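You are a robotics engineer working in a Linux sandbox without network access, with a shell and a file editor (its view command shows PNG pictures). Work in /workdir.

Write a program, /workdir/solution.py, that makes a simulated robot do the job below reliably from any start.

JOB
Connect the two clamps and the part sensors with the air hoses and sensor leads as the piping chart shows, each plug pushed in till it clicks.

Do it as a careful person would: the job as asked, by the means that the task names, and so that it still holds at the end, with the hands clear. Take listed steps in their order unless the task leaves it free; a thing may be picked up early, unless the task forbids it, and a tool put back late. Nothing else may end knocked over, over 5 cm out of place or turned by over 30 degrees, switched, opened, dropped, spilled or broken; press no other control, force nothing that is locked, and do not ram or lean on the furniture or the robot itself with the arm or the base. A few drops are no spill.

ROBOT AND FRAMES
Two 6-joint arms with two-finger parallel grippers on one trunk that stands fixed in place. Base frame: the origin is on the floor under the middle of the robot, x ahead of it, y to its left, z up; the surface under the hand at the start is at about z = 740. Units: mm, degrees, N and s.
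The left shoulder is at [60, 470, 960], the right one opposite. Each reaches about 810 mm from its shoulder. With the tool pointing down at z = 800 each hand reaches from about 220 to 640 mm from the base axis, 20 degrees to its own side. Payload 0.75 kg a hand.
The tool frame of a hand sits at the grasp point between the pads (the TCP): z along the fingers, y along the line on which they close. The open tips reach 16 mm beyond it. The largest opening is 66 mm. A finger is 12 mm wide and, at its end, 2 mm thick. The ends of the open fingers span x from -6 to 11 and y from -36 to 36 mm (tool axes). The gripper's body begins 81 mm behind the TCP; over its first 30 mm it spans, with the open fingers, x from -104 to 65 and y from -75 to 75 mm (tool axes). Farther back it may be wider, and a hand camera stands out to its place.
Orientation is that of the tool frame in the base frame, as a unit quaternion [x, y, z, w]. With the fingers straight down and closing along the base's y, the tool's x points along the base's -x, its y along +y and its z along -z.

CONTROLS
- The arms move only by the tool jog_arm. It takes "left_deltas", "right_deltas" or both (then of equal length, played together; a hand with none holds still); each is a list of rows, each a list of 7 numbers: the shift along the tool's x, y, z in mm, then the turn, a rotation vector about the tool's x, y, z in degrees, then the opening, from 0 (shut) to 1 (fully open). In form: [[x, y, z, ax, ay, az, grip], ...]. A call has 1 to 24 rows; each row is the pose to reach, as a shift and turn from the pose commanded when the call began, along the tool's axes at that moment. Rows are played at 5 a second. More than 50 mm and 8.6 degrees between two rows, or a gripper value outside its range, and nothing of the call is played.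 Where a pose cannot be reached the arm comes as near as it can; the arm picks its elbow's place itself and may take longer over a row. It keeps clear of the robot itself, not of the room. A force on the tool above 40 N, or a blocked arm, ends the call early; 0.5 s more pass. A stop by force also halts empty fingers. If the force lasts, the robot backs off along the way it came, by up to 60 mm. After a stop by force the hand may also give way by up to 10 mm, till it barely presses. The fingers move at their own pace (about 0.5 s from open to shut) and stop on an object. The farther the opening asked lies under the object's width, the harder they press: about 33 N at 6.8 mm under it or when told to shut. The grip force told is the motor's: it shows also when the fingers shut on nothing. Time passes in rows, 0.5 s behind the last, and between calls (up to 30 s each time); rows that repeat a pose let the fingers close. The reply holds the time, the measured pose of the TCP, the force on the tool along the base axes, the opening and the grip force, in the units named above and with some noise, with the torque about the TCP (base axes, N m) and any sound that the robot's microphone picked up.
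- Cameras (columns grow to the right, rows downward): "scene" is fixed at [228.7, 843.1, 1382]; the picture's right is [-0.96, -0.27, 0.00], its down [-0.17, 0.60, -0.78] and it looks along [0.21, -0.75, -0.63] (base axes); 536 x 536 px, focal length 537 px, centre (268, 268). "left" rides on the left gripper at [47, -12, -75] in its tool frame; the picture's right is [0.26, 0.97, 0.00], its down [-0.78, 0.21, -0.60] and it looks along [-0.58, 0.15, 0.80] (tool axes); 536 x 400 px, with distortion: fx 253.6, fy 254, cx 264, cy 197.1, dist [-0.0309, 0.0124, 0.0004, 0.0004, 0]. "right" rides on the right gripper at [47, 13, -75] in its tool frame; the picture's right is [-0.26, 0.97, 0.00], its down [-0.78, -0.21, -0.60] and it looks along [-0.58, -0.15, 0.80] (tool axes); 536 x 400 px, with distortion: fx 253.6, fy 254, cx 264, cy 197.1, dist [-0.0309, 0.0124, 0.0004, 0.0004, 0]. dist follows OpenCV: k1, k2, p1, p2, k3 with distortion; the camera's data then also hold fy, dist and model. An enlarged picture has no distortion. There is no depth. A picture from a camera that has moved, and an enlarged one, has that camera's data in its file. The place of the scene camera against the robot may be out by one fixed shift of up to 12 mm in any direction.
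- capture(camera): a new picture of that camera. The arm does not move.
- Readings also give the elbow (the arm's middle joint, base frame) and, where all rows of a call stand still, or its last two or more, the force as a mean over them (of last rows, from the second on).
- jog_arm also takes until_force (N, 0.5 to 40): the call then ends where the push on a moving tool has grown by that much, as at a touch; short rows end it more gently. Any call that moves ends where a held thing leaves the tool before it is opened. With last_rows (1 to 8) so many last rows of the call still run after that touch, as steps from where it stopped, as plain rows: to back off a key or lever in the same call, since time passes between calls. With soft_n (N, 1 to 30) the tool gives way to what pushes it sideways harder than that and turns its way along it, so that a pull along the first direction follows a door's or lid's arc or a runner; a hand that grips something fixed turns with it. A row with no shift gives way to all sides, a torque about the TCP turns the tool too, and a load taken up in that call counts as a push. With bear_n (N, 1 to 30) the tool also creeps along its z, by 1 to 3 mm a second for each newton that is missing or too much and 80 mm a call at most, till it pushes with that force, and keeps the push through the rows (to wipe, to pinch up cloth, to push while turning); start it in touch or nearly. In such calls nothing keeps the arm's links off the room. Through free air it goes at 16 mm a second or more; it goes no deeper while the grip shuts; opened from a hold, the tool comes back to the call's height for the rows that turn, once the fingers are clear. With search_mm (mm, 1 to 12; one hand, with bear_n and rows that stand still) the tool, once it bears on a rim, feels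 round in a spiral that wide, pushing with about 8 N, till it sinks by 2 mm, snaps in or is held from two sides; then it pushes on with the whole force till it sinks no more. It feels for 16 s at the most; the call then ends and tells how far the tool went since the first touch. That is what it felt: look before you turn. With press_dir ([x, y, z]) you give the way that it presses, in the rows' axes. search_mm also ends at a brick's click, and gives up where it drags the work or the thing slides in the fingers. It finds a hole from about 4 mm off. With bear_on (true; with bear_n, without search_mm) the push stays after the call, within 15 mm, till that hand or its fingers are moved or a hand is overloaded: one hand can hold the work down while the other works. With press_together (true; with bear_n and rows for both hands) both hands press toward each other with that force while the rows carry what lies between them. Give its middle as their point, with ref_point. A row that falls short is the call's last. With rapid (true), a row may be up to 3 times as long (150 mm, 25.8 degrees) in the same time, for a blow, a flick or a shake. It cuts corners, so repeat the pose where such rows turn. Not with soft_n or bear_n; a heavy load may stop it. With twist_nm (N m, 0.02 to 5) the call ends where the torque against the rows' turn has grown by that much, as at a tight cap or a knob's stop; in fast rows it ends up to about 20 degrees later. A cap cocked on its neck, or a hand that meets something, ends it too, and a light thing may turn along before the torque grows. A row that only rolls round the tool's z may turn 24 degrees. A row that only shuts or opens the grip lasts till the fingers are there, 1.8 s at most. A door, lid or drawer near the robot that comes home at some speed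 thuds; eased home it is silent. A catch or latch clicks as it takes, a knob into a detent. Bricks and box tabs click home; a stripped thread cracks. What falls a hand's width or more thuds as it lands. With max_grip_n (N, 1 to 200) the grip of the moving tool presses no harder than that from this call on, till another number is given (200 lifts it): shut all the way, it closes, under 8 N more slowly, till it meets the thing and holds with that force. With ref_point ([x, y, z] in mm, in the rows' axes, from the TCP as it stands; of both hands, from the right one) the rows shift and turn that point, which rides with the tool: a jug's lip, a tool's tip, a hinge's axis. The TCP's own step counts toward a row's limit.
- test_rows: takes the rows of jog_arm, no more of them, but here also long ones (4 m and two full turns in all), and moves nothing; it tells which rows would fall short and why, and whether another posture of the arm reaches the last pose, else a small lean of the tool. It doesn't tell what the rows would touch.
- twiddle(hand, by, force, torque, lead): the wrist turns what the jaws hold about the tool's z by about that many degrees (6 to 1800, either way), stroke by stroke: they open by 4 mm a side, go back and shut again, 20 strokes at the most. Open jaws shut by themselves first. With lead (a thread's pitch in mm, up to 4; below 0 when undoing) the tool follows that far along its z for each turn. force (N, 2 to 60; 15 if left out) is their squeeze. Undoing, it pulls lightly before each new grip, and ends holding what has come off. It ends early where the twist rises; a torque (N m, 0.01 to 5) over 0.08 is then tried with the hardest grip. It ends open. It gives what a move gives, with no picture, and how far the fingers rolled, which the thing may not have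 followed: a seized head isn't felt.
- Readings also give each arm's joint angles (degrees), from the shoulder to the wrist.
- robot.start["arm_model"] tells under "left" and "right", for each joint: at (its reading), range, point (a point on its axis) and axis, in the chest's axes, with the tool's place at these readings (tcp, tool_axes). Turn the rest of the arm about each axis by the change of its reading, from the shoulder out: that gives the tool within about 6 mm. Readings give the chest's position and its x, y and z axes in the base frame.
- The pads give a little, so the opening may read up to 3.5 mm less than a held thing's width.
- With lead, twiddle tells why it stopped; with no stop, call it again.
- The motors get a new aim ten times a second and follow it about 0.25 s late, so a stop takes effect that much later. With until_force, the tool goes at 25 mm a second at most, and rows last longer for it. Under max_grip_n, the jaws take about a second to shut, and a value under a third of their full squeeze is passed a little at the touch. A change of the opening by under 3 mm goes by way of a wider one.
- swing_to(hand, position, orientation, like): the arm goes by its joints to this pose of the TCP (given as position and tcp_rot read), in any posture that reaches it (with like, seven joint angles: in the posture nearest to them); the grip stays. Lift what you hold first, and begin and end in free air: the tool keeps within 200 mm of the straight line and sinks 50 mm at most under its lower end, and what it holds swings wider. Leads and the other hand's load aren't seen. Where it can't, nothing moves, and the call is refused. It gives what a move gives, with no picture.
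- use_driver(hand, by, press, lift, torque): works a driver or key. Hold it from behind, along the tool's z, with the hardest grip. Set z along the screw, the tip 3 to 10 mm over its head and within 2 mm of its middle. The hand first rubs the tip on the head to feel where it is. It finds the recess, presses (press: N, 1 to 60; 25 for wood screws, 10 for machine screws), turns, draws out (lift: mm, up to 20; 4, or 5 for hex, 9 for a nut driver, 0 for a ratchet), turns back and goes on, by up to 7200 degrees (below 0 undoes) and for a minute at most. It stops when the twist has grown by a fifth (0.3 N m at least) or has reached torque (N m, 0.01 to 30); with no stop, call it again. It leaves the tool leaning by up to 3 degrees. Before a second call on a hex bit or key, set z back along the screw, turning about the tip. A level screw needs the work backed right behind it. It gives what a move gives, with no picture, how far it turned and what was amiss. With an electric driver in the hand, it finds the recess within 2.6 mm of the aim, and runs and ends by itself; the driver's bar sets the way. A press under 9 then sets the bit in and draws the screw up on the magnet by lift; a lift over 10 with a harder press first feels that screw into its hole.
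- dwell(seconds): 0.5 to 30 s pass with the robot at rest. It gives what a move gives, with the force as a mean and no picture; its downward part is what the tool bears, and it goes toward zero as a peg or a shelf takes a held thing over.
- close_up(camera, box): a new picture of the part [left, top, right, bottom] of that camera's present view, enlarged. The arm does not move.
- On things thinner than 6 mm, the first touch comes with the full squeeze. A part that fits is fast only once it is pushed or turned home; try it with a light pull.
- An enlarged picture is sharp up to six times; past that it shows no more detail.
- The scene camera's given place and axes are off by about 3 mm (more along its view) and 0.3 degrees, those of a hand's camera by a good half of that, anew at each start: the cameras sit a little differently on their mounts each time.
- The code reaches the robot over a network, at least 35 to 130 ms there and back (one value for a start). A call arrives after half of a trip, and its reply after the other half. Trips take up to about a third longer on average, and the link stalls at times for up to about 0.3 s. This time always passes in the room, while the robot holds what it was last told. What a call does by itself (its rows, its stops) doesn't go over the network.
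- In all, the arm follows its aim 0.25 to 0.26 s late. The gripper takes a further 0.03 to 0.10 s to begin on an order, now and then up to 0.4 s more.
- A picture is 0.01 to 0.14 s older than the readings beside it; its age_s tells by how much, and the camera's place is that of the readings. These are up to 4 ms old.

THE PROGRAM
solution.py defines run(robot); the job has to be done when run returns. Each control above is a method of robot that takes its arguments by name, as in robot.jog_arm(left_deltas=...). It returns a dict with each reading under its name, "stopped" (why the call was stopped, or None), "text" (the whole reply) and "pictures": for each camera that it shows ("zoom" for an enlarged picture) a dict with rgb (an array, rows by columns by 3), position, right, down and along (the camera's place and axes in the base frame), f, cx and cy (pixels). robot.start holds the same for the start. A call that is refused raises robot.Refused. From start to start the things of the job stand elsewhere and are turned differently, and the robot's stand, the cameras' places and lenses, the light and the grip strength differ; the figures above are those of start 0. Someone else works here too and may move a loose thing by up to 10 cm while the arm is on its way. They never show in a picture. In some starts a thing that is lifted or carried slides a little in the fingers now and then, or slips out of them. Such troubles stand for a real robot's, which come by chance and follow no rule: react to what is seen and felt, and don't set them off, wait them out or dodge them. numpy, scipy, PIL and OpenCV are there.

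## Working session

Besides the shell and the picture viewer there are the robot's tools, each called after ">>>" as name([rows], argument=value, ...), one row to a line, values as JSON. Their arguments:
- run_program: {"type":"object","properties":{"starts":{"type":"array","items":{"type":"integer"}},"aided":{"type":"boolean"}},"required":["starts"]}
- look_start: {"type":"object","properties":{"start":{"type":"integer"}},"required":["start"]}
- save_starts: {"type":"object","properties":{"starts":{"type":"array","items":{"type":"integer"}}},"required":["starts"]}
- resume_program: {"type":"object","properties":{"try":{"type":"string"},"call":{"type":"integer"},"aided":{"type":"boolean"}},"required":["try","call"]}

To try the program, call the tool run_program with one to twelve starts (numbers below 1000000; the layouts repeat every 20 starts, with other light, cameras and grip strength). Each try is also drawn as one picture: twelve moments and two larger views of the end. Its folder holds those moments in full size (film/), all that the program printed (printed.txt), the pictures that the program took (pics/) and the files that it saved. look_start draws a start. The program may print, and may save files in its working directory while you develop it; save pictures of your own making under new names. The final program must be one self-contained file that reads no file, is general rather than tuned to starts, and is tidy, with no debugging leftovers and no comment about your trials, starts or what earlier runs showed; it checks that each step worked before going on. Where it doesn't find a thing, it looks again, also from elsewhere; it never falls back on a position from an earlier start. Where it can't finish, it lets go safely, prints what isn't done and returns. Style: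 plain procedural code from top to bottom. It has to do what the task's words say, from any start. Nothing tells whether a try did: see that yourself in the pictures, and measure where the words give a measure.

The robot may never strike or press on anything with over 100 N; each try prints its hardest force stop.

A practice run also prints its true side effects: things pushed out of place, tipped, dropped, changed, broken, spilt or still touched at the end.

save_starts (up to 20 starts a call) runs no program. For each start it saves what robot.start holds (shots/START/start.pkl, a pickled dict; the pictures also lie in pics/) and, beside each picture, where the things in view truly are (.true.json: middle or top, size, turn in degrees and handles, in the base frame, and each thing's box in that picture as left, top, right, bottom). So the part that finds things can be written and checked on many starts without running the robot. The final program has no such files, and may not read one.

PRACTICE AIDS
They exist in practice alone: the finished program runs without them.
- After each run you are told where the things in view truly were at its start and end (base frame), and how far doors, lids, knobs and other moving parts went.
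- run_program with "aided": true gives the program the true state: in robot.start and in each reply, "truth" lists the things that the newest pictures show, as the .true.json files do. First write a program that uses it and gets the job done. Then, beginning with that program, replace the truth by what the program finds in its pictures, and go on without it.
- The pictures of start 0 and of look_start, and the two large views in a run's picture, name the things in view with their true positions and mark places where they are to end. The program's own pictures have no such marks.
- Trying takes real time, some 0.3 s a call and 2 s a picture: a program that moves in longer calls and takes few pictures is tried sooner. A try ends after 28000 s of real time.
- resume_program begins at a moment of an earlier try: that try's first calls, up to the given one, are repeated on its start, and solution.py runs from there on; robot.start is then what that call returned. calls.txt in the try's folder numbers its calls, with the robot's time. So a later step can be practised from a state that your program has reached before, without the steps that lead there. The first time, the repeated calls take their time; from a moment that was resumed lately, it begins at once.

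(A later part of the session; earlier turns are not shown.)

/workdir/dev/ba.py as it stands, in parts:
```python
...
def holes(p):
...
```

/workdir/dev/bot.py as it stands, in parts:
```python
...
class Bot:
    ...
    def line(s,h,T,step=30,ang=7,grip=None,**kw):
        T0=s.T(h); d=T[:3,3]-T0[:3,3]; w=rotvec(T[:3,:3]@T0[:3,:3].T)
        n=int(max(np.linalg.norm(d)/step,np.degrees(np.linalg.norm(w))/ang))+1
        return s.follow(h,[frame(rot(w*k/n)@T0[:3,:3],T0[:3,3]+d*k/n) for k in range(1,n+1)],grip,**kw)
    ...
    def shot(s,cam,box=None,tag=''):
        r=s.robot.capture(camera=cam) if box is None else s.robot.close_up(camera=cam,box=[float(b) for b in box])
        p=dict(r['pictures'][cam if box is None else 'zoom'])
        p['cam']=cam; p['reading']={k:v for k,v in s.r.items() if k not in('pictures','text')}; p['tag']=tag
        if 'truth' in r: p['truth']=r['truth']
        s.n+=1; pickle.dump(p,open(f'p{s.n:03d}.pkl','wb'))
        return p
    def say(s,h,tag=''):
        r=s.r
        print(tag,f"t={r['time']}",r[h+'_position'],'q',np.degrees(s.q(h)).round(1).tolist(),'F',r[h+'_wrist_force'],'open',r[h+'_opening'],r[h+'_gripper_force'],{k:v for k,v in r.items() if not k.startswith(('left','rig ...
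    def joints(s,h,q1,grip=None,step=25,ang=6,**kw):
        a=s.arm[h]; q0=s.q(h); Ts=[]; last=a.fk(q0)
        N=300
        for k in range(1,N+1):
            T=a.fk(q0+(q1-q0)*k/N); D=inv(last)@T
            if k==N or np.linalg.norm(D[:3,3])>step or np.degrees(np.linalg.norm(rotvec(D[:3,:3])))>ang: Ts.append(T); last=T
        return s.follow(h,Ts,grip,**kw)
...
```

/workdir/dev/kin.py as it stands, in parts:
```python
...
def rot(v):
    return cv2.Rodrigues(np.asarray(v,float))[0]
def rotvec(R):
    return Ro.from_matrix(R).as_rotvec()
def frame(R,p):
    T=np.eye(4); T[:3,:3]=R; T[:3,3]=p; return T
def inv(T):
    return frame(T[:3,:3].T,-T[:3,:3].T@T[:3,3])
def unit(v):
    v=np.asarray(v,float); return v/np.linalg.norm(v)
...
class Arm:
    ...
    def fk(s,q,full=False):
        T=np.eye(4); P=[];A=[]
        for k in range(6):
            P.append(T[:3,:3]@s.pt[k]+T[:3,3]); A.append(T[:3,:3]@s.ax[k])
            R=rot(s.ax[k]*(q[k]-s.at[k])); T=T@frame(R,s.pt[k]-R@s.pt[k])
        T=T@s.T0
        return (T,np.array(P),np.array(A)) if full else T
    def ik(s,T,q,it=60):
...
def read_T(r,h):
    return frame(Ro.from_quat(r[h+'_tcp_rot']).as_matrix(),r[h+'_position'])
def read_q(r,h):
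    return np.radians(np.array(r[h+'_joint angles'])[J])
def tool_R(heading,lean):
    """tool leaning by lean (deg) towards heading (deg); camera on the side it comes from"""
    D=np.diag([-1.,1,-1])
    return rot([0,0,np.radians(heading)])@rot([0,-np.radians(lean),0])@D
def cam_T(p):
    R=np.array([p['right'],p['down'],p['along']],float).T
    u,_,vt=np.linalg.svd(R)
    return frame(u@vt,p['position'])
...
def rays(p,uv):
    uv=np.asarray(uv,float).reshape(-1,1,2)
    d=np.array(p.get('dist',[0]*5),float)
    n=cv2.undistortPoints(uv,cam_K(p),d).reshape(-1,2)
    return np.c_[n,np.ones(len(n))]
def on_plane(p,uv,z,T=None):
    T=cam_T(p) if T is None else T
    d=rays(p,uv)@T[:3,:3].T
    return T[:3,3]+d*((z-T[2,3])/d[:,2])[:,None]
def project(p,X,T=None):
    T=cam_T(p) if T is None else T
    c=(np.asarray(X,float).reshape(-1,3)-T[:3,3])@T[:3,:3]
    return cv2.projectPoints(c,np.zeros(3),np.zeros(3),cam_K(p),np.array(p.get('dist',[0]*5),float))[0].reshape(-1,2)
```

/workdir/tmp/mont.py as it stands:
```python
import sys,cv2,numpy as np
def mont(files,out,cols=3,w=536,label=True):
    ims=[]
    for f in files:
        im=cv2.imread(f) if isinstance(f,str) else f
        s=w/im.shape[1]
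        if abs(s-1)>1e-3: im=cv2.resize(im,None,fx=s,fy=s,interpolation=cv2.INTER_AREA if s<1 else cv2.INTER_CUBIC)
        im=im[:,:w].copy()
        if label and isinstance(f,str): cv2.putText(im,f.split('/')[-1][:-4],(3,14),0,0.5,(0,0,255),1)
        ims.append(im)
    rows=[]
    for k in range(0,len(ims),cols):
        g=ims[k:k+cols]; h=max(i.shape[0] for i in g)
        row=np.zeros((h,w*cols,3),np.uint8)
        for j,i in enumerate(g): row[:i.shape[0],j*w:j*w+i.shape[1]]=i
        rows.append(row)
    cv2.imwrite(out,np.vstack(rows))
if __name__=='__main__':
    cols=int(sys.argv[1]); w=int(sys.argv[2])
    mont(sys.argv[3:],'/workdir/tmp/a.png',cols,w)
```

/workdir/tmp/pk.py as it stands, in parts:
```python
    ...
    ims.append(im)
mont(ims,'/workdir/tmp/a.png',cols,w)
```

```bash
cd /workdir/dev; cat > ba3.py <<'E'
from ba import *
def model(m):
    v1,v2,sl,ol,al,pl,dx,ax,az=m
    z=52
    return np.array([[-dx,v2,z],[-dx,v1,z],[-dx,-v1,z],[-dx,-v2,z],[dx,v2,z],[dx,v1,z],[dx,-v1,z],[dx,-v2,z],[-dx,sl,z],[-dx,ol,z],[-ax,al,az],[dx,pl,z],[-dx,-sl,z],[-dx,-ol,z],[-ax,-al,az],[dx,-pl,z]],float)
m0=np.array([18,54,158,211,266,162,40,40,52.])
O=np.array([510,2,740.])
groups=[]
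for n in range(2,54):
    p=pickle.load(open(f'/workdir/runs/004_start0/p{n:03d}.pkl','rb'))
    T=cam_T(p)
    if groups and np.linalg.norm(groups[-1]['T'][:3,3]-T[:3,3])<3: g=groups[-1]
    else: g=dict(T=T,r=[],f=[],d=[],n=n,cam=p['cam'],p=p); groups.append(g)
    for h in holes(p):
        x=on_plane(p,[h[:2]],790)[0]; d=max(h[2:4])*((x-T[:3,3])@T[:3,2])/p['f']
        if 7<d<15: g['r'].append(rays(p,[h[:2]])[0,:2]); g['f'].append(p['f']); g['d'].append(max(h[2:4])/p['f'])
M=model(m0)+O
rng=np.random.default_rng(0)
def prj(T,X):
    c=(X-T[:3,3])@T[:3,:3]; return c[:,:2]/c[:,2:]
G=[]
for g in groups:
    r=np.array(g['r']); best=(0,)
    if len(r)<4: continue
    pr=prj(g['T'],M)
    for i in range(len(r)):
        for k in range(16):
            s=r[i]-pr[k]
            if np.linalg.norm(s)>0.16: continue
            T=g['T']
            kk=np.linalg.norm(r[:,None]-s-pr[None],axis=2); ok=kk.min(1)<0.05; kk=kk.argmin(1)
            for it in range(3):
                if len(set(kk[ok]))<3: break
                c=least_squares(lambda c:np.r_[((prj(g['T']@frame(rot(c[:3]/200),c[3:]),M[kk[ok]])-r[ok])*400).ravel(),c/15],np.zeros(6),loss='soft_l1').x
                T=g['T']@frame(rot(c[:3]/200),c[3:])
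                kk=np.linalg.norm(r[:,None]-prj(T,M)[None],axis=2); ok=kk.min(1)<0.012; kk=kk.argmin(1)
            else:
                sc=len(set(kk[ok]))-np.linalg.norm(c)/100
                if sc>best[0]: best=(sc,kk,ok,c)
        if best[0]>5: break
    if best[0]>3.1:
        _,kk,ok,c=best; g.update(k=kk[ok],r=r[ok],f=np.array(g['f'])[ok],d=np.array(g['d'])[ok],c=c); G.append(g)
def res(x):
    X=model(x[:9])@rot([0,0,x[11]/300]).T+O+[x[9],x[10],0]; out=[]
    for g,c in zip(G,x[12:].reshape(-1,6)):
        out.append(((prj(g['T']@frame(rot(c[:3]/200),c[3:]),X[g['k']])-g['r'])*g['f'][:,None]).ravel()/0.3)
        out.append(c/(np.array([1,1,1,3,3,3]) if g['cam']=='scene' else 15))
    return np.concatenate(out+[[(x[1]-54)*100]])
s=least_squares(res,np.r_[m0,0,0,0,np.concatenate([g['c'] for g in G])],loss='soft_l1')
print(s.x[:12].round(2),np.median(np.abs(s.fun)),np.percentile(np.abs(s.fun),95))
Tp=frame(rot([0,0,s.x[11]/300]),O+[s.x[9],s.x[10],0]); X=model(s.x[:9]); out={}
for g,c in zip(G,s.x[12:].reshape(-1,6)):
    T=inv(Tp)@g['T']@frame(rot(c[:3]/200),c[3:]); out[g['n']]=T
    print(g['n'],g['cam'],len(set(g['k'])),np.degrees(g['T'][:3,:3]@c[:3]/200).round(1),(g['T'][:3,:3]@c[3:]).round(1))
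pickle.dump(out,open('/workdir/tmp/poses004.pkl','wb'))
E
python3 ba3.py
```

```text
[ 1.8000e+01  5.4000e+01  1.5704e+02  2.1015e+02  2.6511e+02  1.6198e+02
  3.9960e+01  3.9880e+01  5.1910e+01 -2.6000e-01  1.0000e-01  3.1000e-01] 0.46296057336695895 3.273643404963616
2 scene 7 [-0.2 -0.3 -0.2] [-2.9  7.7  5.5]
6 left 4 [ 1.9 -0.6 -0.3] [ 0.1 -0.3  0.1]
8 left 6 [ 2.  -1.4 -0.1] [ 0.3 -1.3 -0.4]
10 left 10 [ 1.8 -1.8  0.4] [ 0.5 -1.1  0.1]
12 left 11 [ 1.8 -1.7  0.8] [-0.4 -1.3 -1. ]
14 left 9 [5.1 1.2 2.3] [ -7.    3.4 -18. ]
16 left 4 [2.5 0.9 0.7] [ 3.3 -1.1  1.4]
24 left 4 [ 0.5 -2.3 -1.1] [ 1.4 -5.2  2.9]
26 left 5 [ 0.6 -2.7 -0.2] [ 0.6 -4.4  2.5]
28 left 10 [ 2.4 -1.8  0.7] [ 0.9 -2.  -0.9]
32 right 7 [-0.   2.2 -0.9] [ 2.  -5.7  2.6]
34 right 10 [-0.1  2.4 -0.3] [ 3.1 -7.   3.2]
36 right 11 [-0.3  2.3 -0.2] [ 3.9 -5.5  2.8]
38 right 9 [0.2 2.5 1.2] [ 2.8 -5.9  4.5]
40 right 4 [1.1 2.9 0.7] [ 4.5 -3.6  6. ]
42 right 4 [1.5 2.7 0.3] [ 4.2 -3.   5.7]
48 right 4 [-0.9  0.7 -2. ] [ 6.5 -9.4  1.3]
50 right 6 [-1.1  1.5 -1.8] [ 6.4 -8.2  1.2]
52 right 9 [-0.2  2.5 -0.1] [ 2.8 -3.9  3.6]
```

```bash
cd /workdir/dev; cat > rect.py <<'E'
from kin import *
P=pickle.load(open('/workdir/tmp/poses004.pkl','rb'))
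def rect(n,g,z,x0,x1,y0,y1,s=5):
    p=pickle.load(open(f'/workdir/runs/004_start0/p{n:03d}.pkl','rb'))
    yy,xx=np.meshgrid(np.arange(y1,y0,-1/s),np.arange(x1,x0,-1/s))
    uv=project(p,np.c_[xx.ravel(),yy.ravel(),np.full(xx.size,z)],P[g]).astype(np.float32).reshape(*xx.shape,2)
    im=cv2.remap(p['rgb'],uv[...,0],uv[...,1],cv2.INTER_CUBIC)[:,:,::-1].copy()
    for x in range(x0,x1,10):
        if x%20==0: cv2.putText(im,str(x),(0,int((x1-x)*s)+4),0,0.4,(0,0,255),1)
        for y in range(y0,y1,10):
            im[int((x1-x)*s)-1:int((x1-x)*s)+1,int((y1-y)*s)-1:int((y1-y)*s)+1]=(0,0,255)
    for y in range(y0,y1,20): cv2.putText(im,str(y),(int((y1-y)*s)-10,10),0,0.4,(0,0,255),1)
    return im
a=rect(12,12,46,-80,80,-80,80); b=rect(8,8,46,-80,80,120,280); c=rect(6,6,46,-80,80,200,360); d=rect(2,2,6,-80,80,220,380)
cv2.imwrite('/workdir/tmp/a.png',np.vstack([np.hstack([a,b]),np.hstack([c,d])]))
E
python3 rect.py
```

```text
(no output)
```

View /workdir/tmp/a.png

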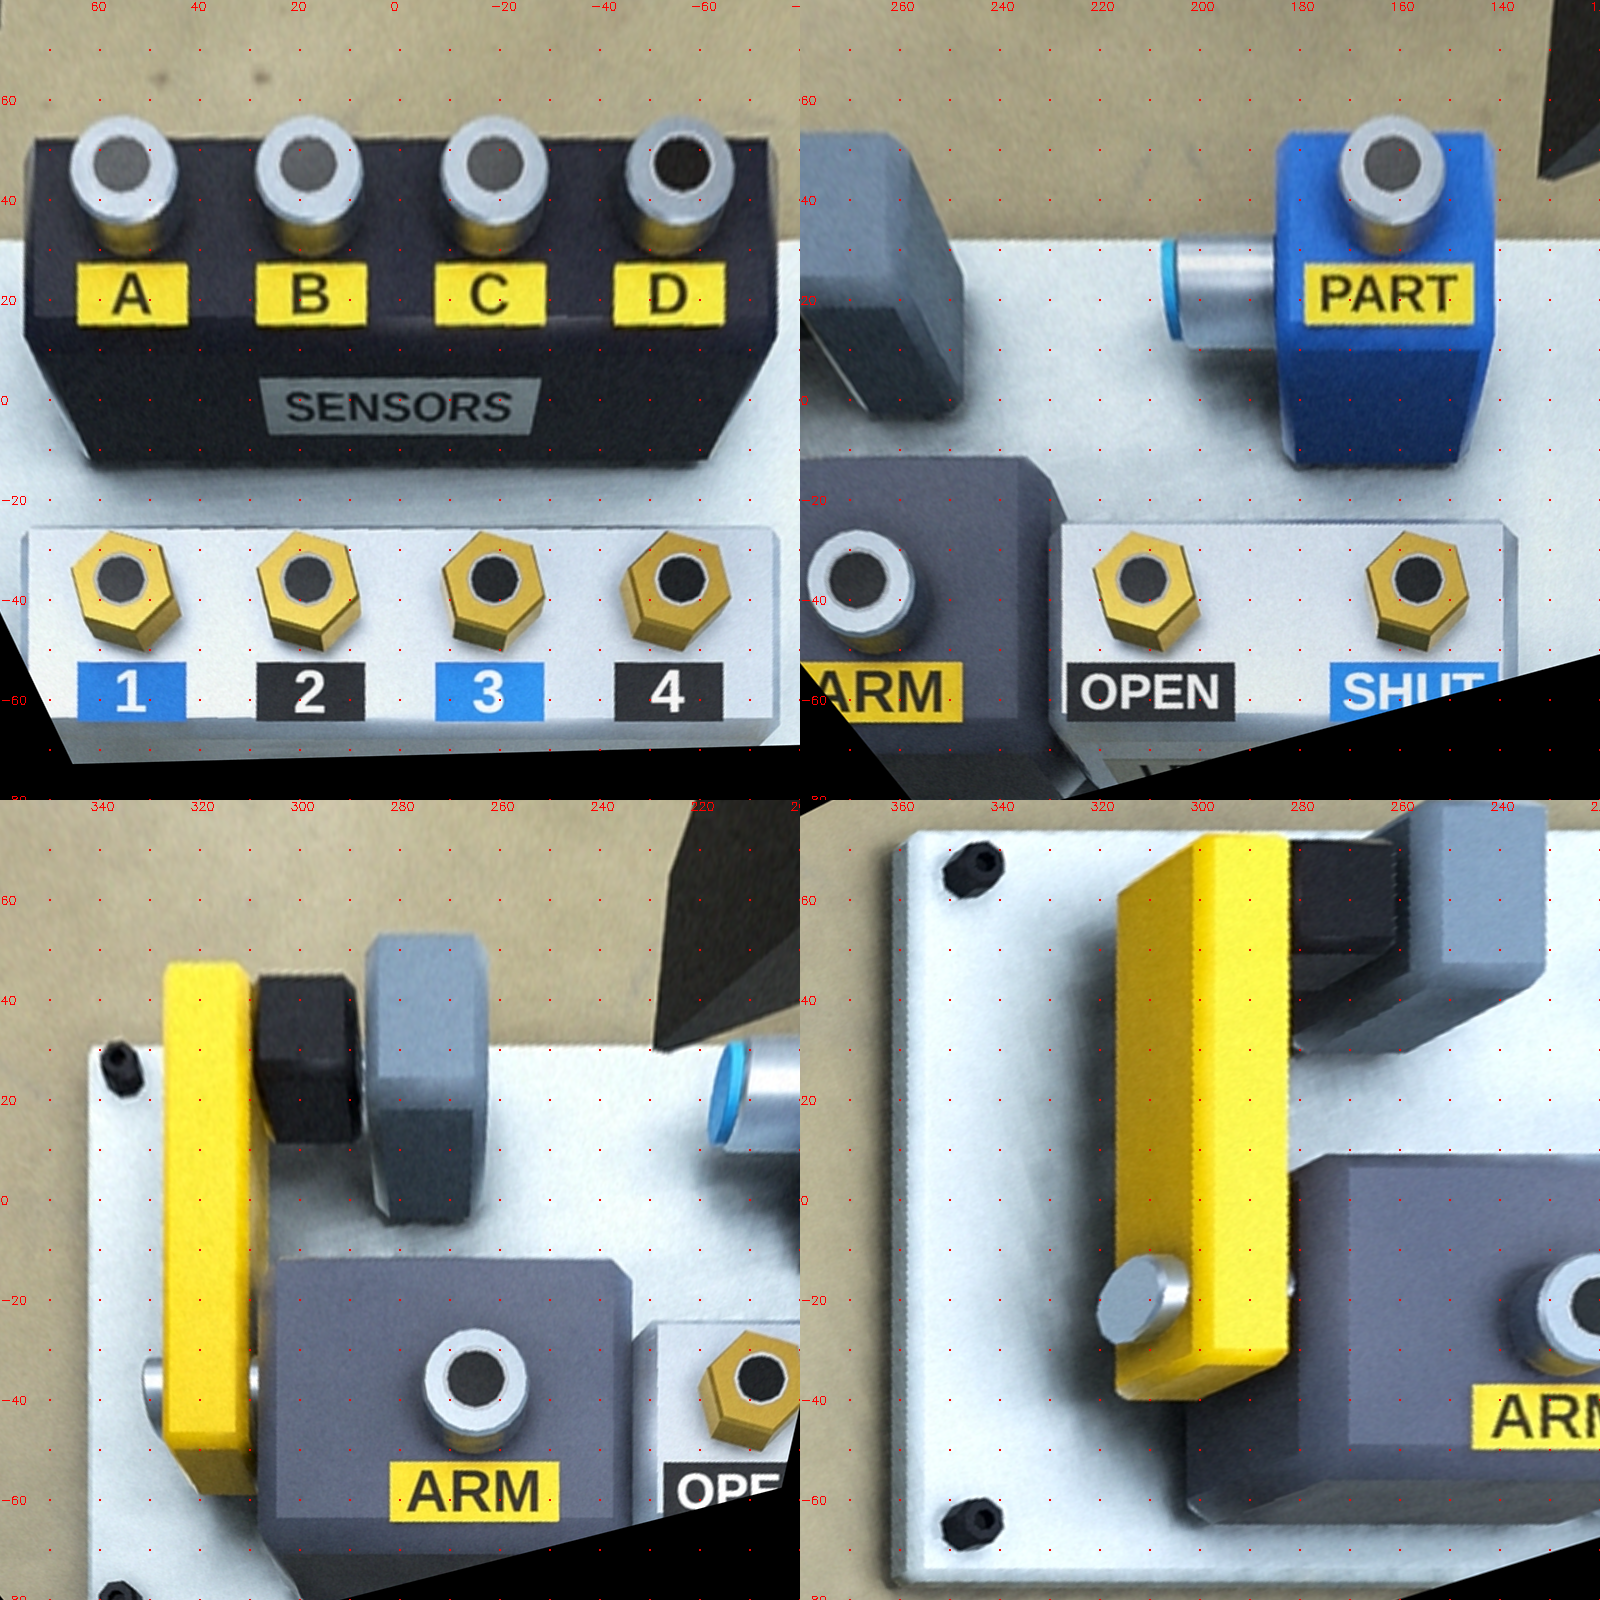

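```bash
cd /workdir; cat > solution.py <<'E'
import sys; sys.path.insert(0,'/workdir/dev')
from bot import *
def run(robot):
    b=Bot(robot)
    pickle.dump(robot.start,open('start.pkl','wb'))
    rng=np.random.default_rng(1)
    b.line('right',frame(tool_R(0,0),[330,-430,1020]))
    for h,s,N in (('left',1,44),('right',-1,22)):
        a=b.arm[h]; C=inv(read_T(robot.start,h))@cam_T(robot.start['pictures'][h])
        n=0
        while n<N:
            # aim the upper half of the picture at the plate
            aim=np.array([510,s*rng.uniform(-20,240),790]); hd=rng.uniform(-130,130); ln=rng.uniform(-35,55)
            if ln>15: hd=rng.uniform(-50,50)
            R=tool_R(hd,ln); v=R@C[:3,:3]@unit([0,-0.35,1]); 
            p=aim-v*rng.uniform(140,260)-R@C[:3,3]
            if p[2]<870 or p[2]>1050 or p[0]>(540 if abs(hd)>60 or ln>25 else 490) or p[0]<300: continue
            T=frame(R,p)
            q0=b.q(h).copy(); q0[3:]+=rng.normal(0,0.8,3); q0=np.clip(q0,a.lim[:,0],a.lim[:,1])
            q,e=a.ik(T,q0)
            if e>0.5 or abs(q[4])<0.3 or abs(q[3])>2.2 or abs(q[5])>2.8 or q[2]<0.5: continue
            path=[a.fk(b.q(h)+(q-b.q(h))*k/20) for k in range(21)]
            if any(P[2,3]<865 or P[0,3]>560 or P[0,3]<280 or (P@[-104,0,-100,1])[0]>620 or (P@[-104,0,-100,1])[2]<850 for P in path): continue
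            b.joints(h,q); b.say(h,str(np.degrees(q).round().tolist())); n+=1
            b.shot(h,[94,0,434,254])
        q,e=a.ik(frame(tool_R(0,0),[330,s*430,1020]),np.radians([10,0,110,0,80,10])); b.joints(h,q)
E
```

```text
(no output)
```

>>> run_program(starts=[0])

```text
start 0: the simulator could not run this start; take another
```

```bash
cd /workdir/dev; cat > plate.py <<'E'
from kin import *
TOP=52.0
SOCK={'1':(-40,54),'2':(-40,18),'3':(-40,-18),'4':(-40,-54),'A':(40,54),'B':(40,18),'C':(40,-18),'D':(40,-54)}
for n,s in (('L',1),('R',-1)):
    SOCK.update({'SHUT'+n:(-40,s*157),'OPEN'+n:(-40,s*210),'ARM'+n:(-40,s*265),'PART'+n:(40,s*162)})
def colour_of(n):
    return 'blue' if n in'13' or n[:4]=='SHUT' else 'black' if n in'24' or n[:4]=='OPEN' else 'yellow'
PAR=np.array([45.6,-19,6,11,17,4.6,5.5])
def plate_edges(par=PAR):
    lz,lx,hx,hy1,hy2,r1,r2=par
    P=[];N=[];C=[]
    for n,(x,y) in SOCK.items():
        c=colour_of(n); hy=hy1 if len(n)==1 else hy2; ch={'yellow':0,'blue':1,'black':2}[c]
        for s in(-1,1):
            for t in np.linspace(-0.85,0.85,7): P.append([x+lx+s*hx,y+t*hy,lz]); N.append([s,0,0]); C.append(ch)
            for t in np.linspace(-0.7,0.7,4): P.append([x+lx+t*hx,y+s*hy,lz]); N.append([0,s,0]); C.append(ch)
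        r=r2 if c=='yellow' else r1
        for t in np.arange(12)*np.pi/6:
            P.append([x+r*np.cos(t),y+r*np.sin(t),TOP]); N.append([np.cos(t),np.sin(t),0]); C.append(2)
    N=np.array(N,float)
    return np.array(P),np.cross([0,0,1.],N),np.array(C)
def maps(p):
    g=cv2.GaussianBlur(p['rgb'].astype(np.float32),(0,0),0.7); r,gr,b=cv2.split(g); s=r+gr+b+60
    return np.dstack([(np.minimum(r,gr)-b)/s*3,(b-r)/s*3,-np.log(g.max(2)+30)])
def pix(p,X):
    """camera-frame points to pixels"""
    n=X[...,:2]/np.maximum(X[...,2:],5)
    if 'dist' in p:
        r2=np.minimum((n**2).sum(-1,keepdims=True),3); n=n*(1+p['dist'][0]*r2+p['dist'][1]*r2**2)
    return n*[p['f'],p.get('fy',p['f'])]+[p['cx'],p['cy']]
def apply(T,X): return X@T[:3,:3].T+T[:3,3]
def step(x): return frame(rot(x[:3]),x[3:])
def log6(T): return np.r_[rotvec(T[:3,:3]),T[:3,3]]
def sample(img,uv):
    uv=uv.astype(np.float32); return cv2.remap(img,uv[...,0],uv[...,1],cv2.INTER_LINEAR,borderMode=cv2.BORDER_REPLICATE)
def edge_terms(p,M,T,P,D,C,reach):
    """T: model -> camera. Offsets (px) to the best edge along each normal"""
    X=apply(T,P); uv=pix(p,X); t=pix(p,X+D@T[:3,:3].T*0.5)-uv; t/=np.linalg.norm(t,axis=1,keepdims=True)+1e-9
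    n=np.c_[-t[:,1],t[:,0]]
    h,w=M.shape[:2]
    ok=(X[:,2]>20)&(uv>3).all(1)&(uv<[w-4,h-4]).all(1)
    L=int(np.ceil(reach))+2; k=np.arange(-L,L+1)
    prof=sample(M,uv[:,None]+k[None,:,None]*n[:,None])[np.arange(len(P)),:,C]
    g=(prof[:,:-2]-prof[:,2:]); k=k[1:-1]
    peak=(g[:,1:-1]>=g[:,:-2])&(g[:,1:-1]>g[:,2:])&(g[:,1:-1]>0.1)
    sc=np.where(peak,np.minimum(g[:,1:-1],0.35)*np.exp(-0.5*(k[1:-1]/reach)**2),0); i=sc.argmax(1)+1; a=np.arange(len(P))
    off=k[i]+0.5*(g[a,i-1]-g[a,i+1])/(g[a,i-1]-2*g[a,i]+g[a,i+1]-1e-9)
    f=p['f']/np.maximum(X[:,2],5)
    dX=np.c_[n*f[:,None],-(n*X[:,:2]).sum(1)*f/np.maximum(X[:,2],5)]
    return off,np.c_[np.cross(X,dX),dX],ok&(sc.max(1)>0),ok,uv,n
def track(p,Tc,reaches=(8,5,3,2,2),sig=(0.03,8),E=None,M=None):
    """Tc: camera in plate frame"""
    P,D,C=plate_edges() if E is None else E; M=maps(p) if M is None else M
    T0=T=inv(Tc); W=np.diag(1/np.repeat(sig,3)**2)
    for reach in reaches:
        off,Jm,good,ok,uv,n=edge_terms(p,M,T,P,D,C,reach)
        x=np.zeros(6); x0=log6(T@inv(T0))
        for s in (reach/2,reach/3,reach/4,reach/5):
            w=good/(1+((off-Jm@x)/s)**2)**2/max(s,1)**2
            H=Jm.T@(Jm*w[:,None]); x=np.linalg.solve(H+W,Jm.T@(w*off)-W@x0)
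        T=step(x)@T
    inl=good&(np.abs(off-Jm@x)<0.8)
    return inv(T),H,inl,ok,(off-Jm@x),uv
def shift_search(p,Tc,rng,M,E=None):
    P,D,C=plate_edges() if E is None else E
    T=inv(Tc); X=apply(T,P); uv=pix(p,X); t=pix(p,X+D@T[:3,:3].T*0.5)-uv; t/=np.linalg.norm(t,axis=1,keepdims=True)+1e-9
    n=np.c_[-t[:,1],t[:,0]]; h,w=M.shape[:2]
    ok=(X[:,2]>20)&(uv>-rng).all(1)&(uv<[w+rng,h+rng]).all(1)
    B=cv2.GaussianBlur(M,(0,0),2.0); s=np.mgrid[-rng:rng+1:3,-rng:rng+1:3].reshape(2,-1).T
    a=np.arange(ok.sum()); u=uv[ok][:,None]+s[None]
    sc=np.clip(sample(B,u-3*n[ok][:,None])[a,:,C[ok]]-sample(B,u+3*n[ok][:,None])[a,:,C[ok]],-0.3,0.3)
    sc=(sc*((u>0).all(2)&(u<[w,h]).all(2))).sum(0)
    d=s[sc.argmax()]; c=np.median(uv[ok],0); r=rays(p,[c,c+d]); r/=np.linalg.norm(r,axis=1,keepdims=True)
    return inv(frame(rot(np.cross(r[0],r[1])),[0,0,0])@T)
E
cat > cal1.py <<'E'
from plate import *
import glob
d=glob.glob('/workdir/runs/009*')[0]
Tp=frame(np.eye(3),[511,0,740.]); out=[];ims=[]
for f in sorted(glob.glob(d+'/p0*.pkl')):
    p=pickle.load(open(f,'rb')); M=maps(p); T0=inv(Tp)@cam_T(p)
    T=shift_search(p,T0,60,M); T,H,inl,ok,res,uv=track(p,T,(10,10,8,6,5,3,2,2),(0.06,15),M=M)
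    e=log6(inv(T0)@T)
    print(f[-8:-4],p['cam'],inl.sum(),ok.sum(),round(res[inl].std(),2),np.degrees(e[:3]).round(1),e[3:].round(1))
    out.append((f,T,H,inl.sum(),ok.sum()))
    im=p['rgb'][:,:,::-1].copy()
    for u,i in zip(uv[ok],inl[ok]): cv2.circle(im,tuple(int(x) for x in u.round()),1,(0,255,0) if i else (0,0,255),-1)
    ims.append(im)
pickle.dump(out,open('/workdir/tmp/cal009.pkl','wb'))
import sys; sys.path.insert(0,'/workdir/tmp')
from mont import mont
mont(ims[:12],'/workdir/tmp/a.png',4,400)
E
python3 cal1.py
```

```text
p001 left 179 278 0.29 [-4.3  0.1 -0.7] [ -6.5 -12.4   2.8]
p002 left 104 226 0.35 [-1.4 -0.6  1.6] [-3.  -1.2  0.2]
```

```bash
cd /workdir; ls runs/009*; cat runs/009*/printed.txt; cat runs/009*/calls.txt; ps aux | head -20
```

```text
p001.pkl
p002.pkl
pics
printed.txt
solution.py
start.pkl
[32.0, 26.0, 77.0, 13.0, 59.0, 144.0] t=7.2 [496.7, 149.5, 960.4] q [32.0, 25.2, 76.6, 13.5, 59.5, 143.4] F [0.1, 0.3, 1.9] open 65.9 0.1 {}
[47.0, 20.0, 108.0, -40.0, 24.0, 60.0] t=12.4 [444.5, 145.2, 862.7] q [46.5, 22.0, 107.2, -41.1, 25.0, 62.4] F [5.1, -4.5, -3.7] open 65.9 0.0 {}
USER       PID %CPU %MEM    VSZ   RSS TTY      STAT START   TIME COMMAND
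root         1  0.1  0.3  64676 12744 ?        S<Ll 08:48   0:57 /process_api --firecracker-init --addr 0.0.0.0:2024 --max-ws-buffer-size 32768 --block-local-connections --log-vsock-port 5002 --control-vsock-port 5001 --listen-vsock-port 2024 --tcp-readiness-only --auth-required
root         2  0.0  0.0      0     0 ?        S    08:48   0:00 [kthreadd]
root         3  0.0  0.0      0     0 ?        S    08:48   0:00 [pool_workqueue_release]
root         4  0.0  0.0      0     0 ?        I<   08:48   0:00 [kworker/R-rcu_gp]
root         5  0.0  0.0      0     0 ?        I<   08:48   0:00 [kworker/R-sync_wq]
root         6  0.0  0.0      0     0 ?        I<   08:48   0:00 [kworker/R-kvfree_rcu_reclaim]
root         7  0.0  0.0      0     0 ?        I<   08:48   0:00 [kworker/R-slub_flushwq]
root         8  0.0  0.0      0     0 ?        I<   08:48   0:00 [kworker/R-netns]
root        10  0.0  0.0      0     0 ?        I<   08:48   0:00 [kworker/0:0H-kblockd]
root        11  0.0  0.0      0     0 ?        I    08:48   0:00 [kworker/0:1-cgroup_pidlist_destroy]
root        13  0.0  0.0      0     0 ?        I<   08:48   0:00 [kworker/R-mm_percpu_wq]
root        14  0.0  0.0      0     0 ?        S    08:48   0:00 [ksoftirqd/0]
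root        15  0.0  0.0      0     0 ?        I    08:48   0:01 [rcu_preempt]
root        16  0.0  0.0      0     0 ?        S    08:48   0:00 [rcu_exp_par_gp_kthread_worker/0]
root        17  0.0  0.0      0     0 ?        S    08:48   0:00 [rcu_exp_gp_kthread_worker]
root        18  0.0  0.0      0     0 ?        S    08:48   0:00 [migration/0]
root        19  0.0  0.0      0     0 ?        I<   08:48   0:00 [kworker/R-vmap_drain]
root        20  0.0  0.0      0     0 ?        I<   08:48   0:00 [kworker/R-vmap_drain_helpers]
root        21  0.0  0.0      0     0 ?        S    08:48   0:00 [cpuhp/0]cat: 'runs/009*/calls.txt': No such file or directory
```

View /workdir/tmp/a.png

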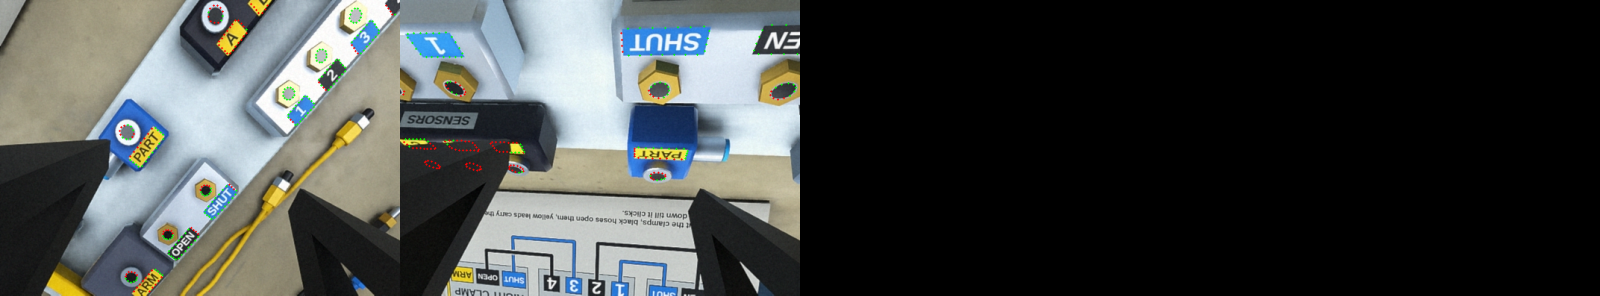

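```bash
cd /workdir; cat >> dev/bot.py <<'E'
def watchdog(sec):
    import threading,os,sys
    def f():
        print('WATCHDOG'); sys.stdout.flush(); os._exit(3)
    t=threading.Timer(sec,f); t.daemon=True; t.start()
E
cat > dev/plan009.py <<'E'
from kin import *
st=pickle.load(open('/workdir/shots/0/start.pkl','rb'))
rng=np.random.default_rng(1); out={}
for h,s,N in (('left',1,36),('right',-1,20)):
    a=Arm(st,h); C=inv(read_T(st,h))@cam_T(st['pictures'][h]); qc=read_q(st,h); L=[]
    if h=='right': qc=a.ik(frame(tool_R(0,0),[330,-430,1020]),qc)[0]
    for it in range(20000):
        if len(L)>=N: break
        aim=np.array([510,s*rng.uniform(-20,240),790]); hd=rng.uniform(-130,130); ln=rng.uniform(-35,55)
        if ln>15: hd=rng.uniform(-50,50)
        R=tool_R(hd,ln); v=R@C[:3,:3]@unit([0,-0.35,1])
        p=aim-v*rng.uniform(140,260)-R@C[:3,3]
        if p[2]<872 or p[2]>1050 or p[0]>(540 if abs(hd)>60 or ln>25 else 490) or p[0]<300: continue
        q0=qc.copy(); q0[3:]+=rng.normal(0,0.8,3); q0=np.clip(q0,a.lim[:,0],a.lim[:,1])
        q,e=a.ik(frame(R,p),q0)
        if e>0.5 or abs(q[4])<0.3 or abs(q[3])>2.2 or abs(q[5])>2.8 or q[2]<0.5: continue
        path=[a.fk(qc+(q-qc)*k/20) for k in range(1,21)]
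        if any(P[2,3]<868 or P[0,3]>560 or P[0,3]<280 or (P@[-104,0,-100,1])[0]>620 or (P@[-104,0,-100,1])[2]<850 for P in path): continue
        L.append(q); qc=q
    L.append(a.ik(frame(tool_R(0,0),[330,s*430,1020]),np.radians([10,0,110,0,80,10]))[0])
    out[h]=L; print(len(L),it)
pickle.dump(out,open('/workdir/tmp/plan009.pkl','wb'))
E
cd dev; timeout 200 python3 plan009.py; cd ..
cat > solution.py <<'E'
import sys; sys.path.insert(0,'/workdir/dev')
from bot import *
def run(robot):
    watchdog(500)
    b=Bot(robot)
    pickle.dump(robot.start,open('start.pkl','wb'))
    b.line('right',frame(tool_R(0,0),[330,-430,1020]))
    for h,L in pickle.load(open('/workdir/tmp/plan009.pkl','rb')).items():
        for q in L:
            b.joints(h,q); b.say(h,str(np.degrees(q).round().tolist()))
            if q is not L[-1]: b.shot(h,[94,0,434,254])
E
```

```text
37 150
21 60
```

>>> run_program(starts=[0,20])

```text
start 0: the program ran to its end; ended at 177 s after 116 calls; force stops 0; side effects: none; picture: runs/010_start0/film.png
truly, at the start (base frame, mm): blue air hose middle [259.0, 287.0, 744.0]; blue hose plug middle [262.0, 462.0, 748.0], turned -80.0 degrees; blue hose plug middle [256.0, 112.0, 748.0], turned -119.0 degrees; black air hose middle [296.0, 238.0, 744.0]; black hose plug middle [302.0, 413.0, 748.0], turned -129.0 degrees; black hose plug middle [290.0, 63.0, 748.0], turned -74.0 degrees; yellow sensor lead middle [387.0, 290.0, 744.0]; yellow sensor plug middle [372.0, 469.0, 748.0], turned -180.0 degrees; yellow sensor plug middle [407.0, 113.0, 748.0], turned -17.0 degrees; yellow sensor lead middle [403.0, 198.0, 744.0]; yellow sensor plug middle [411.0, 377.0, 748.0], turned -109.0 degrees; yellow sensor plug middle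 [393.0, 20.0, 748.0], turned -88.0 degrees; blue air hose middle [249.0, -128.0, 744.0]; blue hose plug middle [233.0, 46.0, 748.0], turned -75.0 degrees; blue hose plug middle [265.0, -302.0, 748.0], turned -110.0 degrees; black air hose middle [279.0, -212.0, 744.0]
truly, at the end (base frame, mm): blue air hose middle [259.0, 287.0, 744.0]; blue hose plug middle [262.0, 462.0, 748.0], turned -80.0 degrees; blue hose plug middle [256.0, 112.0, 748.0], turned -119.0 degrees; black air hose middle [296.0, 238.0, 744.0]; black hose plug middle [302.0, 413.0, 748.0], turned -129.0 degrees; black hose plug middle [290.0, 63.0, 748.0], turned -74.0 degrees; yellow sensor lead middle [387.0, 290.0, 744.0]; yellow sensor plug middle [372.0, 469.0, 748.0], turned -180.0 degrees; yellow sensor plug middle [407.0, 113.0, 748.0], turned -17.0 degrees; yellow sensor lead middle [403.0, 198.0, 744.0]; yellow sensor plug middle [411.0, 377.0, 748.0], turned -109.0 degrees; yellow sensor plug middle [393.0, 20.0, 748.0], turned -88.0 degrees; blue air hose middle [249.0, -128.0, 744.0]; blue hose plug middle [233.0, 46.0, 748.0], turned -75.0 degrees; blue hose plug middle [265.0, -302.0, 748.0], turned -110.0 degrees; black air hose middle [279.0, -212.0, 744.0]
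 [-6.3, -7.6, -1.1] open 65.9 0.0 {}
[30.0, 49.0, 46.0, 25.0, 81.0, 98.0] t=127.8 [523.9, -107.2, 907.0] q [29.9, 49.5, 44.6, 24.8, 81.3, 98.1] F [-3.6, -1.7, -0.1] open 65.9 0.1 {}
[56.0, 42.0, 59.0, -27.0, 77.0, 88.0] t=130.7 [445.5, -64.5, 897.5] q [55.4, 44.1, 56.8, -26.6, 78.3, 88.6] F [7.1, 10.4, -1.4] open 65.9 0.1 {}
[55.0, 29.0, 89.0, -37.0, 50.0, 80.0] t=132.3 [431.5, -95.0, 891.0] q [55.3, 28.5, 88.5, -36.6, 50.5, 79.6] F [5.0, 7.1, -0.5] open 65.9 0.0 {}
[55.0, 47.0, 58.0, -33.0, 78.0, 100.0] t=134.2 [462.8, -87.5, 879.6] q [54.8, 45.8, 59.6, -33.9, 77.4, 98.8] F [-7.7, -8.9, 0.0] open 65.9 0.0 {}
[41.0, 41.0, 57.0, -15.0, 83.0, -87.0] t=141.1 [493.0, -151.5, 905.1] q [41.6, 41.5, 57.4, -14.4, 82.7, -85.4] F [3.5, 3.4, -2.6] open 65.9 0.1 {}
[33.0, 11.0, 100.0, -2.0, 52.0, 5.0] t=145.2 [445.0, -225.6, 948.7] q [32.6, 10.6, 99.9, -0.6, 51.6, 3.0] F [5.1, 4.9, -0.4] open 65.9 0.0 {}
[65.0, 29.0, 95.0, -53.0, 65.0, 114.0] t=148.1 [382.2, -125.7, 893.8] q [64.8, 27.9, 95.7, -52.6, 66.1, 114.3] F [-2.4, -7.6, 0.7] open 65.9 0.2 {}
[34.0, 49.0, 34.0, 10.0, 92.0, 113.0] t=151.8 [516.8, -108.4, 952.5] q [34.8, 50.4, 31.5, 10.6, 93.6, 113.4] F [2.0, 1.0, 1.0] open 65.9 0.0 {}
[56.0, 49.0, 45.0, -25.0, 87.0, 92.0] t=154.4 [450.0, -54.6, 900.7] q [55.2, 50.0, 44.8, -24.7, 86.6, 92.6] F [8.6, 13.2, 0.7] open 65.9 0.2 {}
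[45.0, 46.0, 45.0, -8.0, 87.0, 77.0] t=155.7 [478.6, -93.1, 917.6] q [45.0, 46.6, 45.0, -8.6, 87.4, 77.2] F [-0.2, 1.1, -3.3] open 65.9 0.0 {}
[27.0, 33.0, 73.0, 29.0, 62.0, 107.0] t=158.8 [511.7, -145.1, 923.7] q [26.6, 33.3, 72.4, 29.9, 62.8, 105.6] F [6.3, 3.6, -1.9] open 65.9 0.0 {}
[37.0, 39.0, 56.0, 0.0, 84.0, -2.0] t=163.8 [491.2, -147.9, 944.0] q [36.6, 37.8, 55.4, 0.3, 84.6, -1.5] F [-7.1, -7.1, -2.1] open 65.9 0.0 {}
[65.0, 27.0, 93.0, -50.0, 45.0, 87.0] t=166.5 [377.4, -37.1, 890.2] q [65.5, 28.1, 93.6, -51.5, 44.2, 87.3] F [3.8, 7.5, -1.7] open 65.9 0.0 {}
[43.0, 16.0, 100.0, -19.0, 46.0, 47.0] t=168.6 [437.4, -180.5, 916.0] q [43.0, 16.1, 100.0, -18.3, 46.3, 47.2] F [5.6, 5.3, -2.2] open 65.9 0.0 {}
[65.0, 21.0, 114.0, -75.0, 42.0, 116.0] t=170.4 [374.6, -116.3, 887.7] q [64.2, 19.5, 114.3, -74.8, 42.2, 116.1] F [0.9, 0.4, 2.1] open 65.9 0.0 {}
[41.0, 33.0, 67.0, -12.0, 79.0, 87.0] t=173.3 [471.4, -165.8, 926.8] q [41.3, 33.2, 67.6, -12.6, 79.1, 87.1] F [-7.2, -5.6, -1.4] open 65.9 0.1 {}
[8.0, -16.0, 114.0, 0.0, 81.0, 8.0] t=176.6 [333.7, -426.9, 1017.0] q [8.3, -14.8, 114.0, 0.9, 80.8, 8.3] F [4.3, 1.4, 1.8] open 65.9 0.0 {}

start 20: the program ran to its end; ended at 183 s after 116 calls; force stops 0; side effects: none; picture: runs/010_start20/film.png
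truly, at the start (base frame, mm): blue air hose middle [259.0, 287.0, 744.0]; blue hose plug middle [262.0, 462.0, 748.0], turned -80.0 degrees; blue hose plug middle [256.0, 112.0, 748.0], turned -119.0 degrees; black air hose middle [296.0, 238.0, 744.0]; black hose plug middle [302.0, 413.0, 748.0], turned -129.0 degrees; black hose plug middle [290.0, 63.0, 748.0], turned -74.0 degrees; yellow sensor lead middle [387.0, 290.0, 744.0]; yellow sensor plug middle [372.0, 469.0, 748.0], turned -180.0 degrees; yellow sensor plug middle [407.0, 113.0, 748.0], turned -17.0 degrees; yellow sensor lead middle [403.0, 198.0, 744.0]; yellow sensor plug middle [411.0, 377.0, 748.0], turned -109.0 degrees; yellow sensor plug middle [393.0, 20.0, 748.0], turned -88.0 degrees; blue air hose middle [249.0, -128.0, 744.0]; blue hose plug middle [233.0, 46.0, 748.0], turned -75.0 degrees; blue hose plug middle [265.0, -302.0, 748.0], turned -110.0 degrees; black air hose middle [279.0, -212.0, 744.0]
truly, at the end (base frame, mm): blue air hose middle [259.0, 287.0, 744.0]; blue hose plug middle [262.0, 462.0, 748.0], turned -80.0 degrees; blue hose plug middle [256.0, 112.0, 748.0], turned -119.0 degrees; black air hose middle [296.0, 238.0, 744.0]; black hose plug middle [302.0, 413.0, 748.0], turned -129.0 degrees; black hose plug middle [290.0, 63.0, 748.0], turned -74.0 degrees; yellow sensor lead middle [387.0, 290.0, 744.0]; yellow sensor plug middle [372.0, 469.0, 748.0], turned -180.0 degrees; yellow sensor plug middle [407.0, 113.0, 748.0], turned -17.0 degrees; yellow sensor lead middle [403.0, 198.0, 744.0]; yellow sensor plug middle [411.0, 377.0, 748.0], turned -109.0 degrees; yellow sensor plug middle [393.0, 20.0, 748.0], turned -88.0 degrees; blue air hose middle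 [249.0, -128.0, 744.0]; blue hose plug middle [233.0, 46.0, 748.0], turned -75.0 degrees; blue hose plug middle [265.0, -302.0, 748.0], turned -110.0 degrees; black air hose middle [279.0, -212.0, 744.0]
 -7.6, -0.5] open 66.0 0.1 {}
[30.0, 49.0, 46.0, 25.0, 81.0, 98.0] t=132.4 [521.3, -107.7, 908.3] q [30.1, 48.4, 46.4, 24.5, 80.5, 98.0] F [-9.4, -5.2, -0.1] open 66.0 0.0 {}
[56.0, 42.0, 59.0, -27.0, 77.0, 88.0] t=135.4 [446.7, -63.1, 896.4] q [55.3, 44.5, 56.3, -26.2, 78.2, 88.3] F [7.6, 11.0, 0.5] open 66.0 0.1 {}
[55.0, 29.0, 89.0, -37.0, 50.0, 80.0] t=137.2 [431.4, -96.8, 890.3] q [55.4, 28.5, 88.9, -37.4, 50.6, 80.5] F [4.6, 7.5, -1.5] open 66.0 0.1 {}
[55.0, 47.0, 58.0, -33.0, 78.0, 100.0] t=139.1 [462.1, -86.3, 880.9] q [54.8, 45.6, 59.5, -33.5, 77.4, 99.0] F [-7.2, -9.2, -0.3] open 66.0 0.1 {}
[41.0, 41.0, 57.0, -15.0, 83.0, -87.0] t=146.1 [493.3, -153.0, 902.8] q [41.6, 42.0, 57.0, -14.7, 83.3, -85.8] F [-1.0, -0.9, -3.7] open 66.0 0.1 {}
[33.0, 11.0, 100.0, -2.0, 52.0, 5.0] t=150.2 [445.3, -225.6, 948.9] q [32.6, 10.5, 100.0, -0.5, 51.4, 2.9] F [6.6, 4.2, 0.5] open 66.0 0.0 {}
[65.0, 29.0, 95.0, -53.0, 65.0, 114.0] t=153.2 [381.7, -123.8, 894.0] q [65.0, 28.1, 95.5, -52.7, 66.2, 114.8] F [-3.9, -6.7, 0.7] open 66.0 0.0 {}
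[34.0, 49.0, 34.0, 10.0, 92.0, 113.0] t=156.8 [515.3, -110.4, 951.6] q [34.7, 49.7, 32.8, 10.4, 93.3, 113.1] F [-13.4, -7.9, -2.3] open 66.0 0.0 {}
[56.0, 49.0, 45.0, -25.0, 87.0, 92.0] t=159.5 [451.2, -54.2, 903.3] q [55.2, 50.0, 44.3, -24.7, 86.8, 92.4] F [5.6, 6.6, -0.3] open 66.0 0.0 {}
[45.0, 46.0, 45.0, -8.0, 87.0, 77.0] t=160.9 [479.1, -92.8, 916.7] q [45.1, 46.7, 44.9, -8.7, 87.3, 77.0] F [-0.1, -0.1, -3.6] open 66.0 0.0 {}
[27.0, 33.0, 73.0, 29.0, 62.0, 107.0] t=164.0 [512.2, -146.0, 922.8] q [26.4, 33.4, 72.6, 30.2, 62.7, 105.3] F [9.5, 3.7, -1.1] open 66.0 0.1 {}
[37.0, 39.0, 56.0, 0.0, 84.0, -2.0] t=169.2 [490.6, -147.1, 943.2] q [36.8, 37.5, 56.1, 0.2, 83.8, -1.0] F [-9.3, -7.5, -2.2] open 66.0 0.0 {}
[65.0, 27.0, 93.0, -50.0, 45.0, 87.0] t=171.9 [378.1, -38.2, 891.6] q [65.3, 28.0, 93.2, -50.6, 44.7, 86.6] F [4.1, 7.8, -2.9] open 66.0 0.1 {}
[43.0, 16.0, 100.0, -19.0, 46.0, 47.0] t=174.1 [435.5, -180.0, 915.3] q [43.1, 15.7, 100.7, -18.3, 45.5, 47.2] F [4.5, 5.9, -0.2] open 66.0 0.1 {}
[65.0, 21.0, 114.0, -75.0, 42.0, 116.0] t=176.1 [375.4, -116.5, 886.8] q [64.1, 19.6, 114.4, -75.2, 42.0, 116.1] F [0.9, 1.4, 2.6] open 66.0 0.1 {}
[41.0, 33.0, 67.0, -12.0, 79.0, 87.0] t=179.2 [471.2, -165.5, 926.3] q [41.2, 33.4, 67.4, -12.2, 79.3, 87.4] F [-8.7, -7.1, -0.8] open 66.0 0.1 {}
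[8.0, -16.0, 114.0, 0.0, 81.0, 8.0] t=182.6 [334.7, -428.7, 1017.1] q [8.1, -14.7, 114.0, 0.6, 80.6, 8.0] F [4.7, 2.3, 1.4] open 66.0 0.1 {}
```

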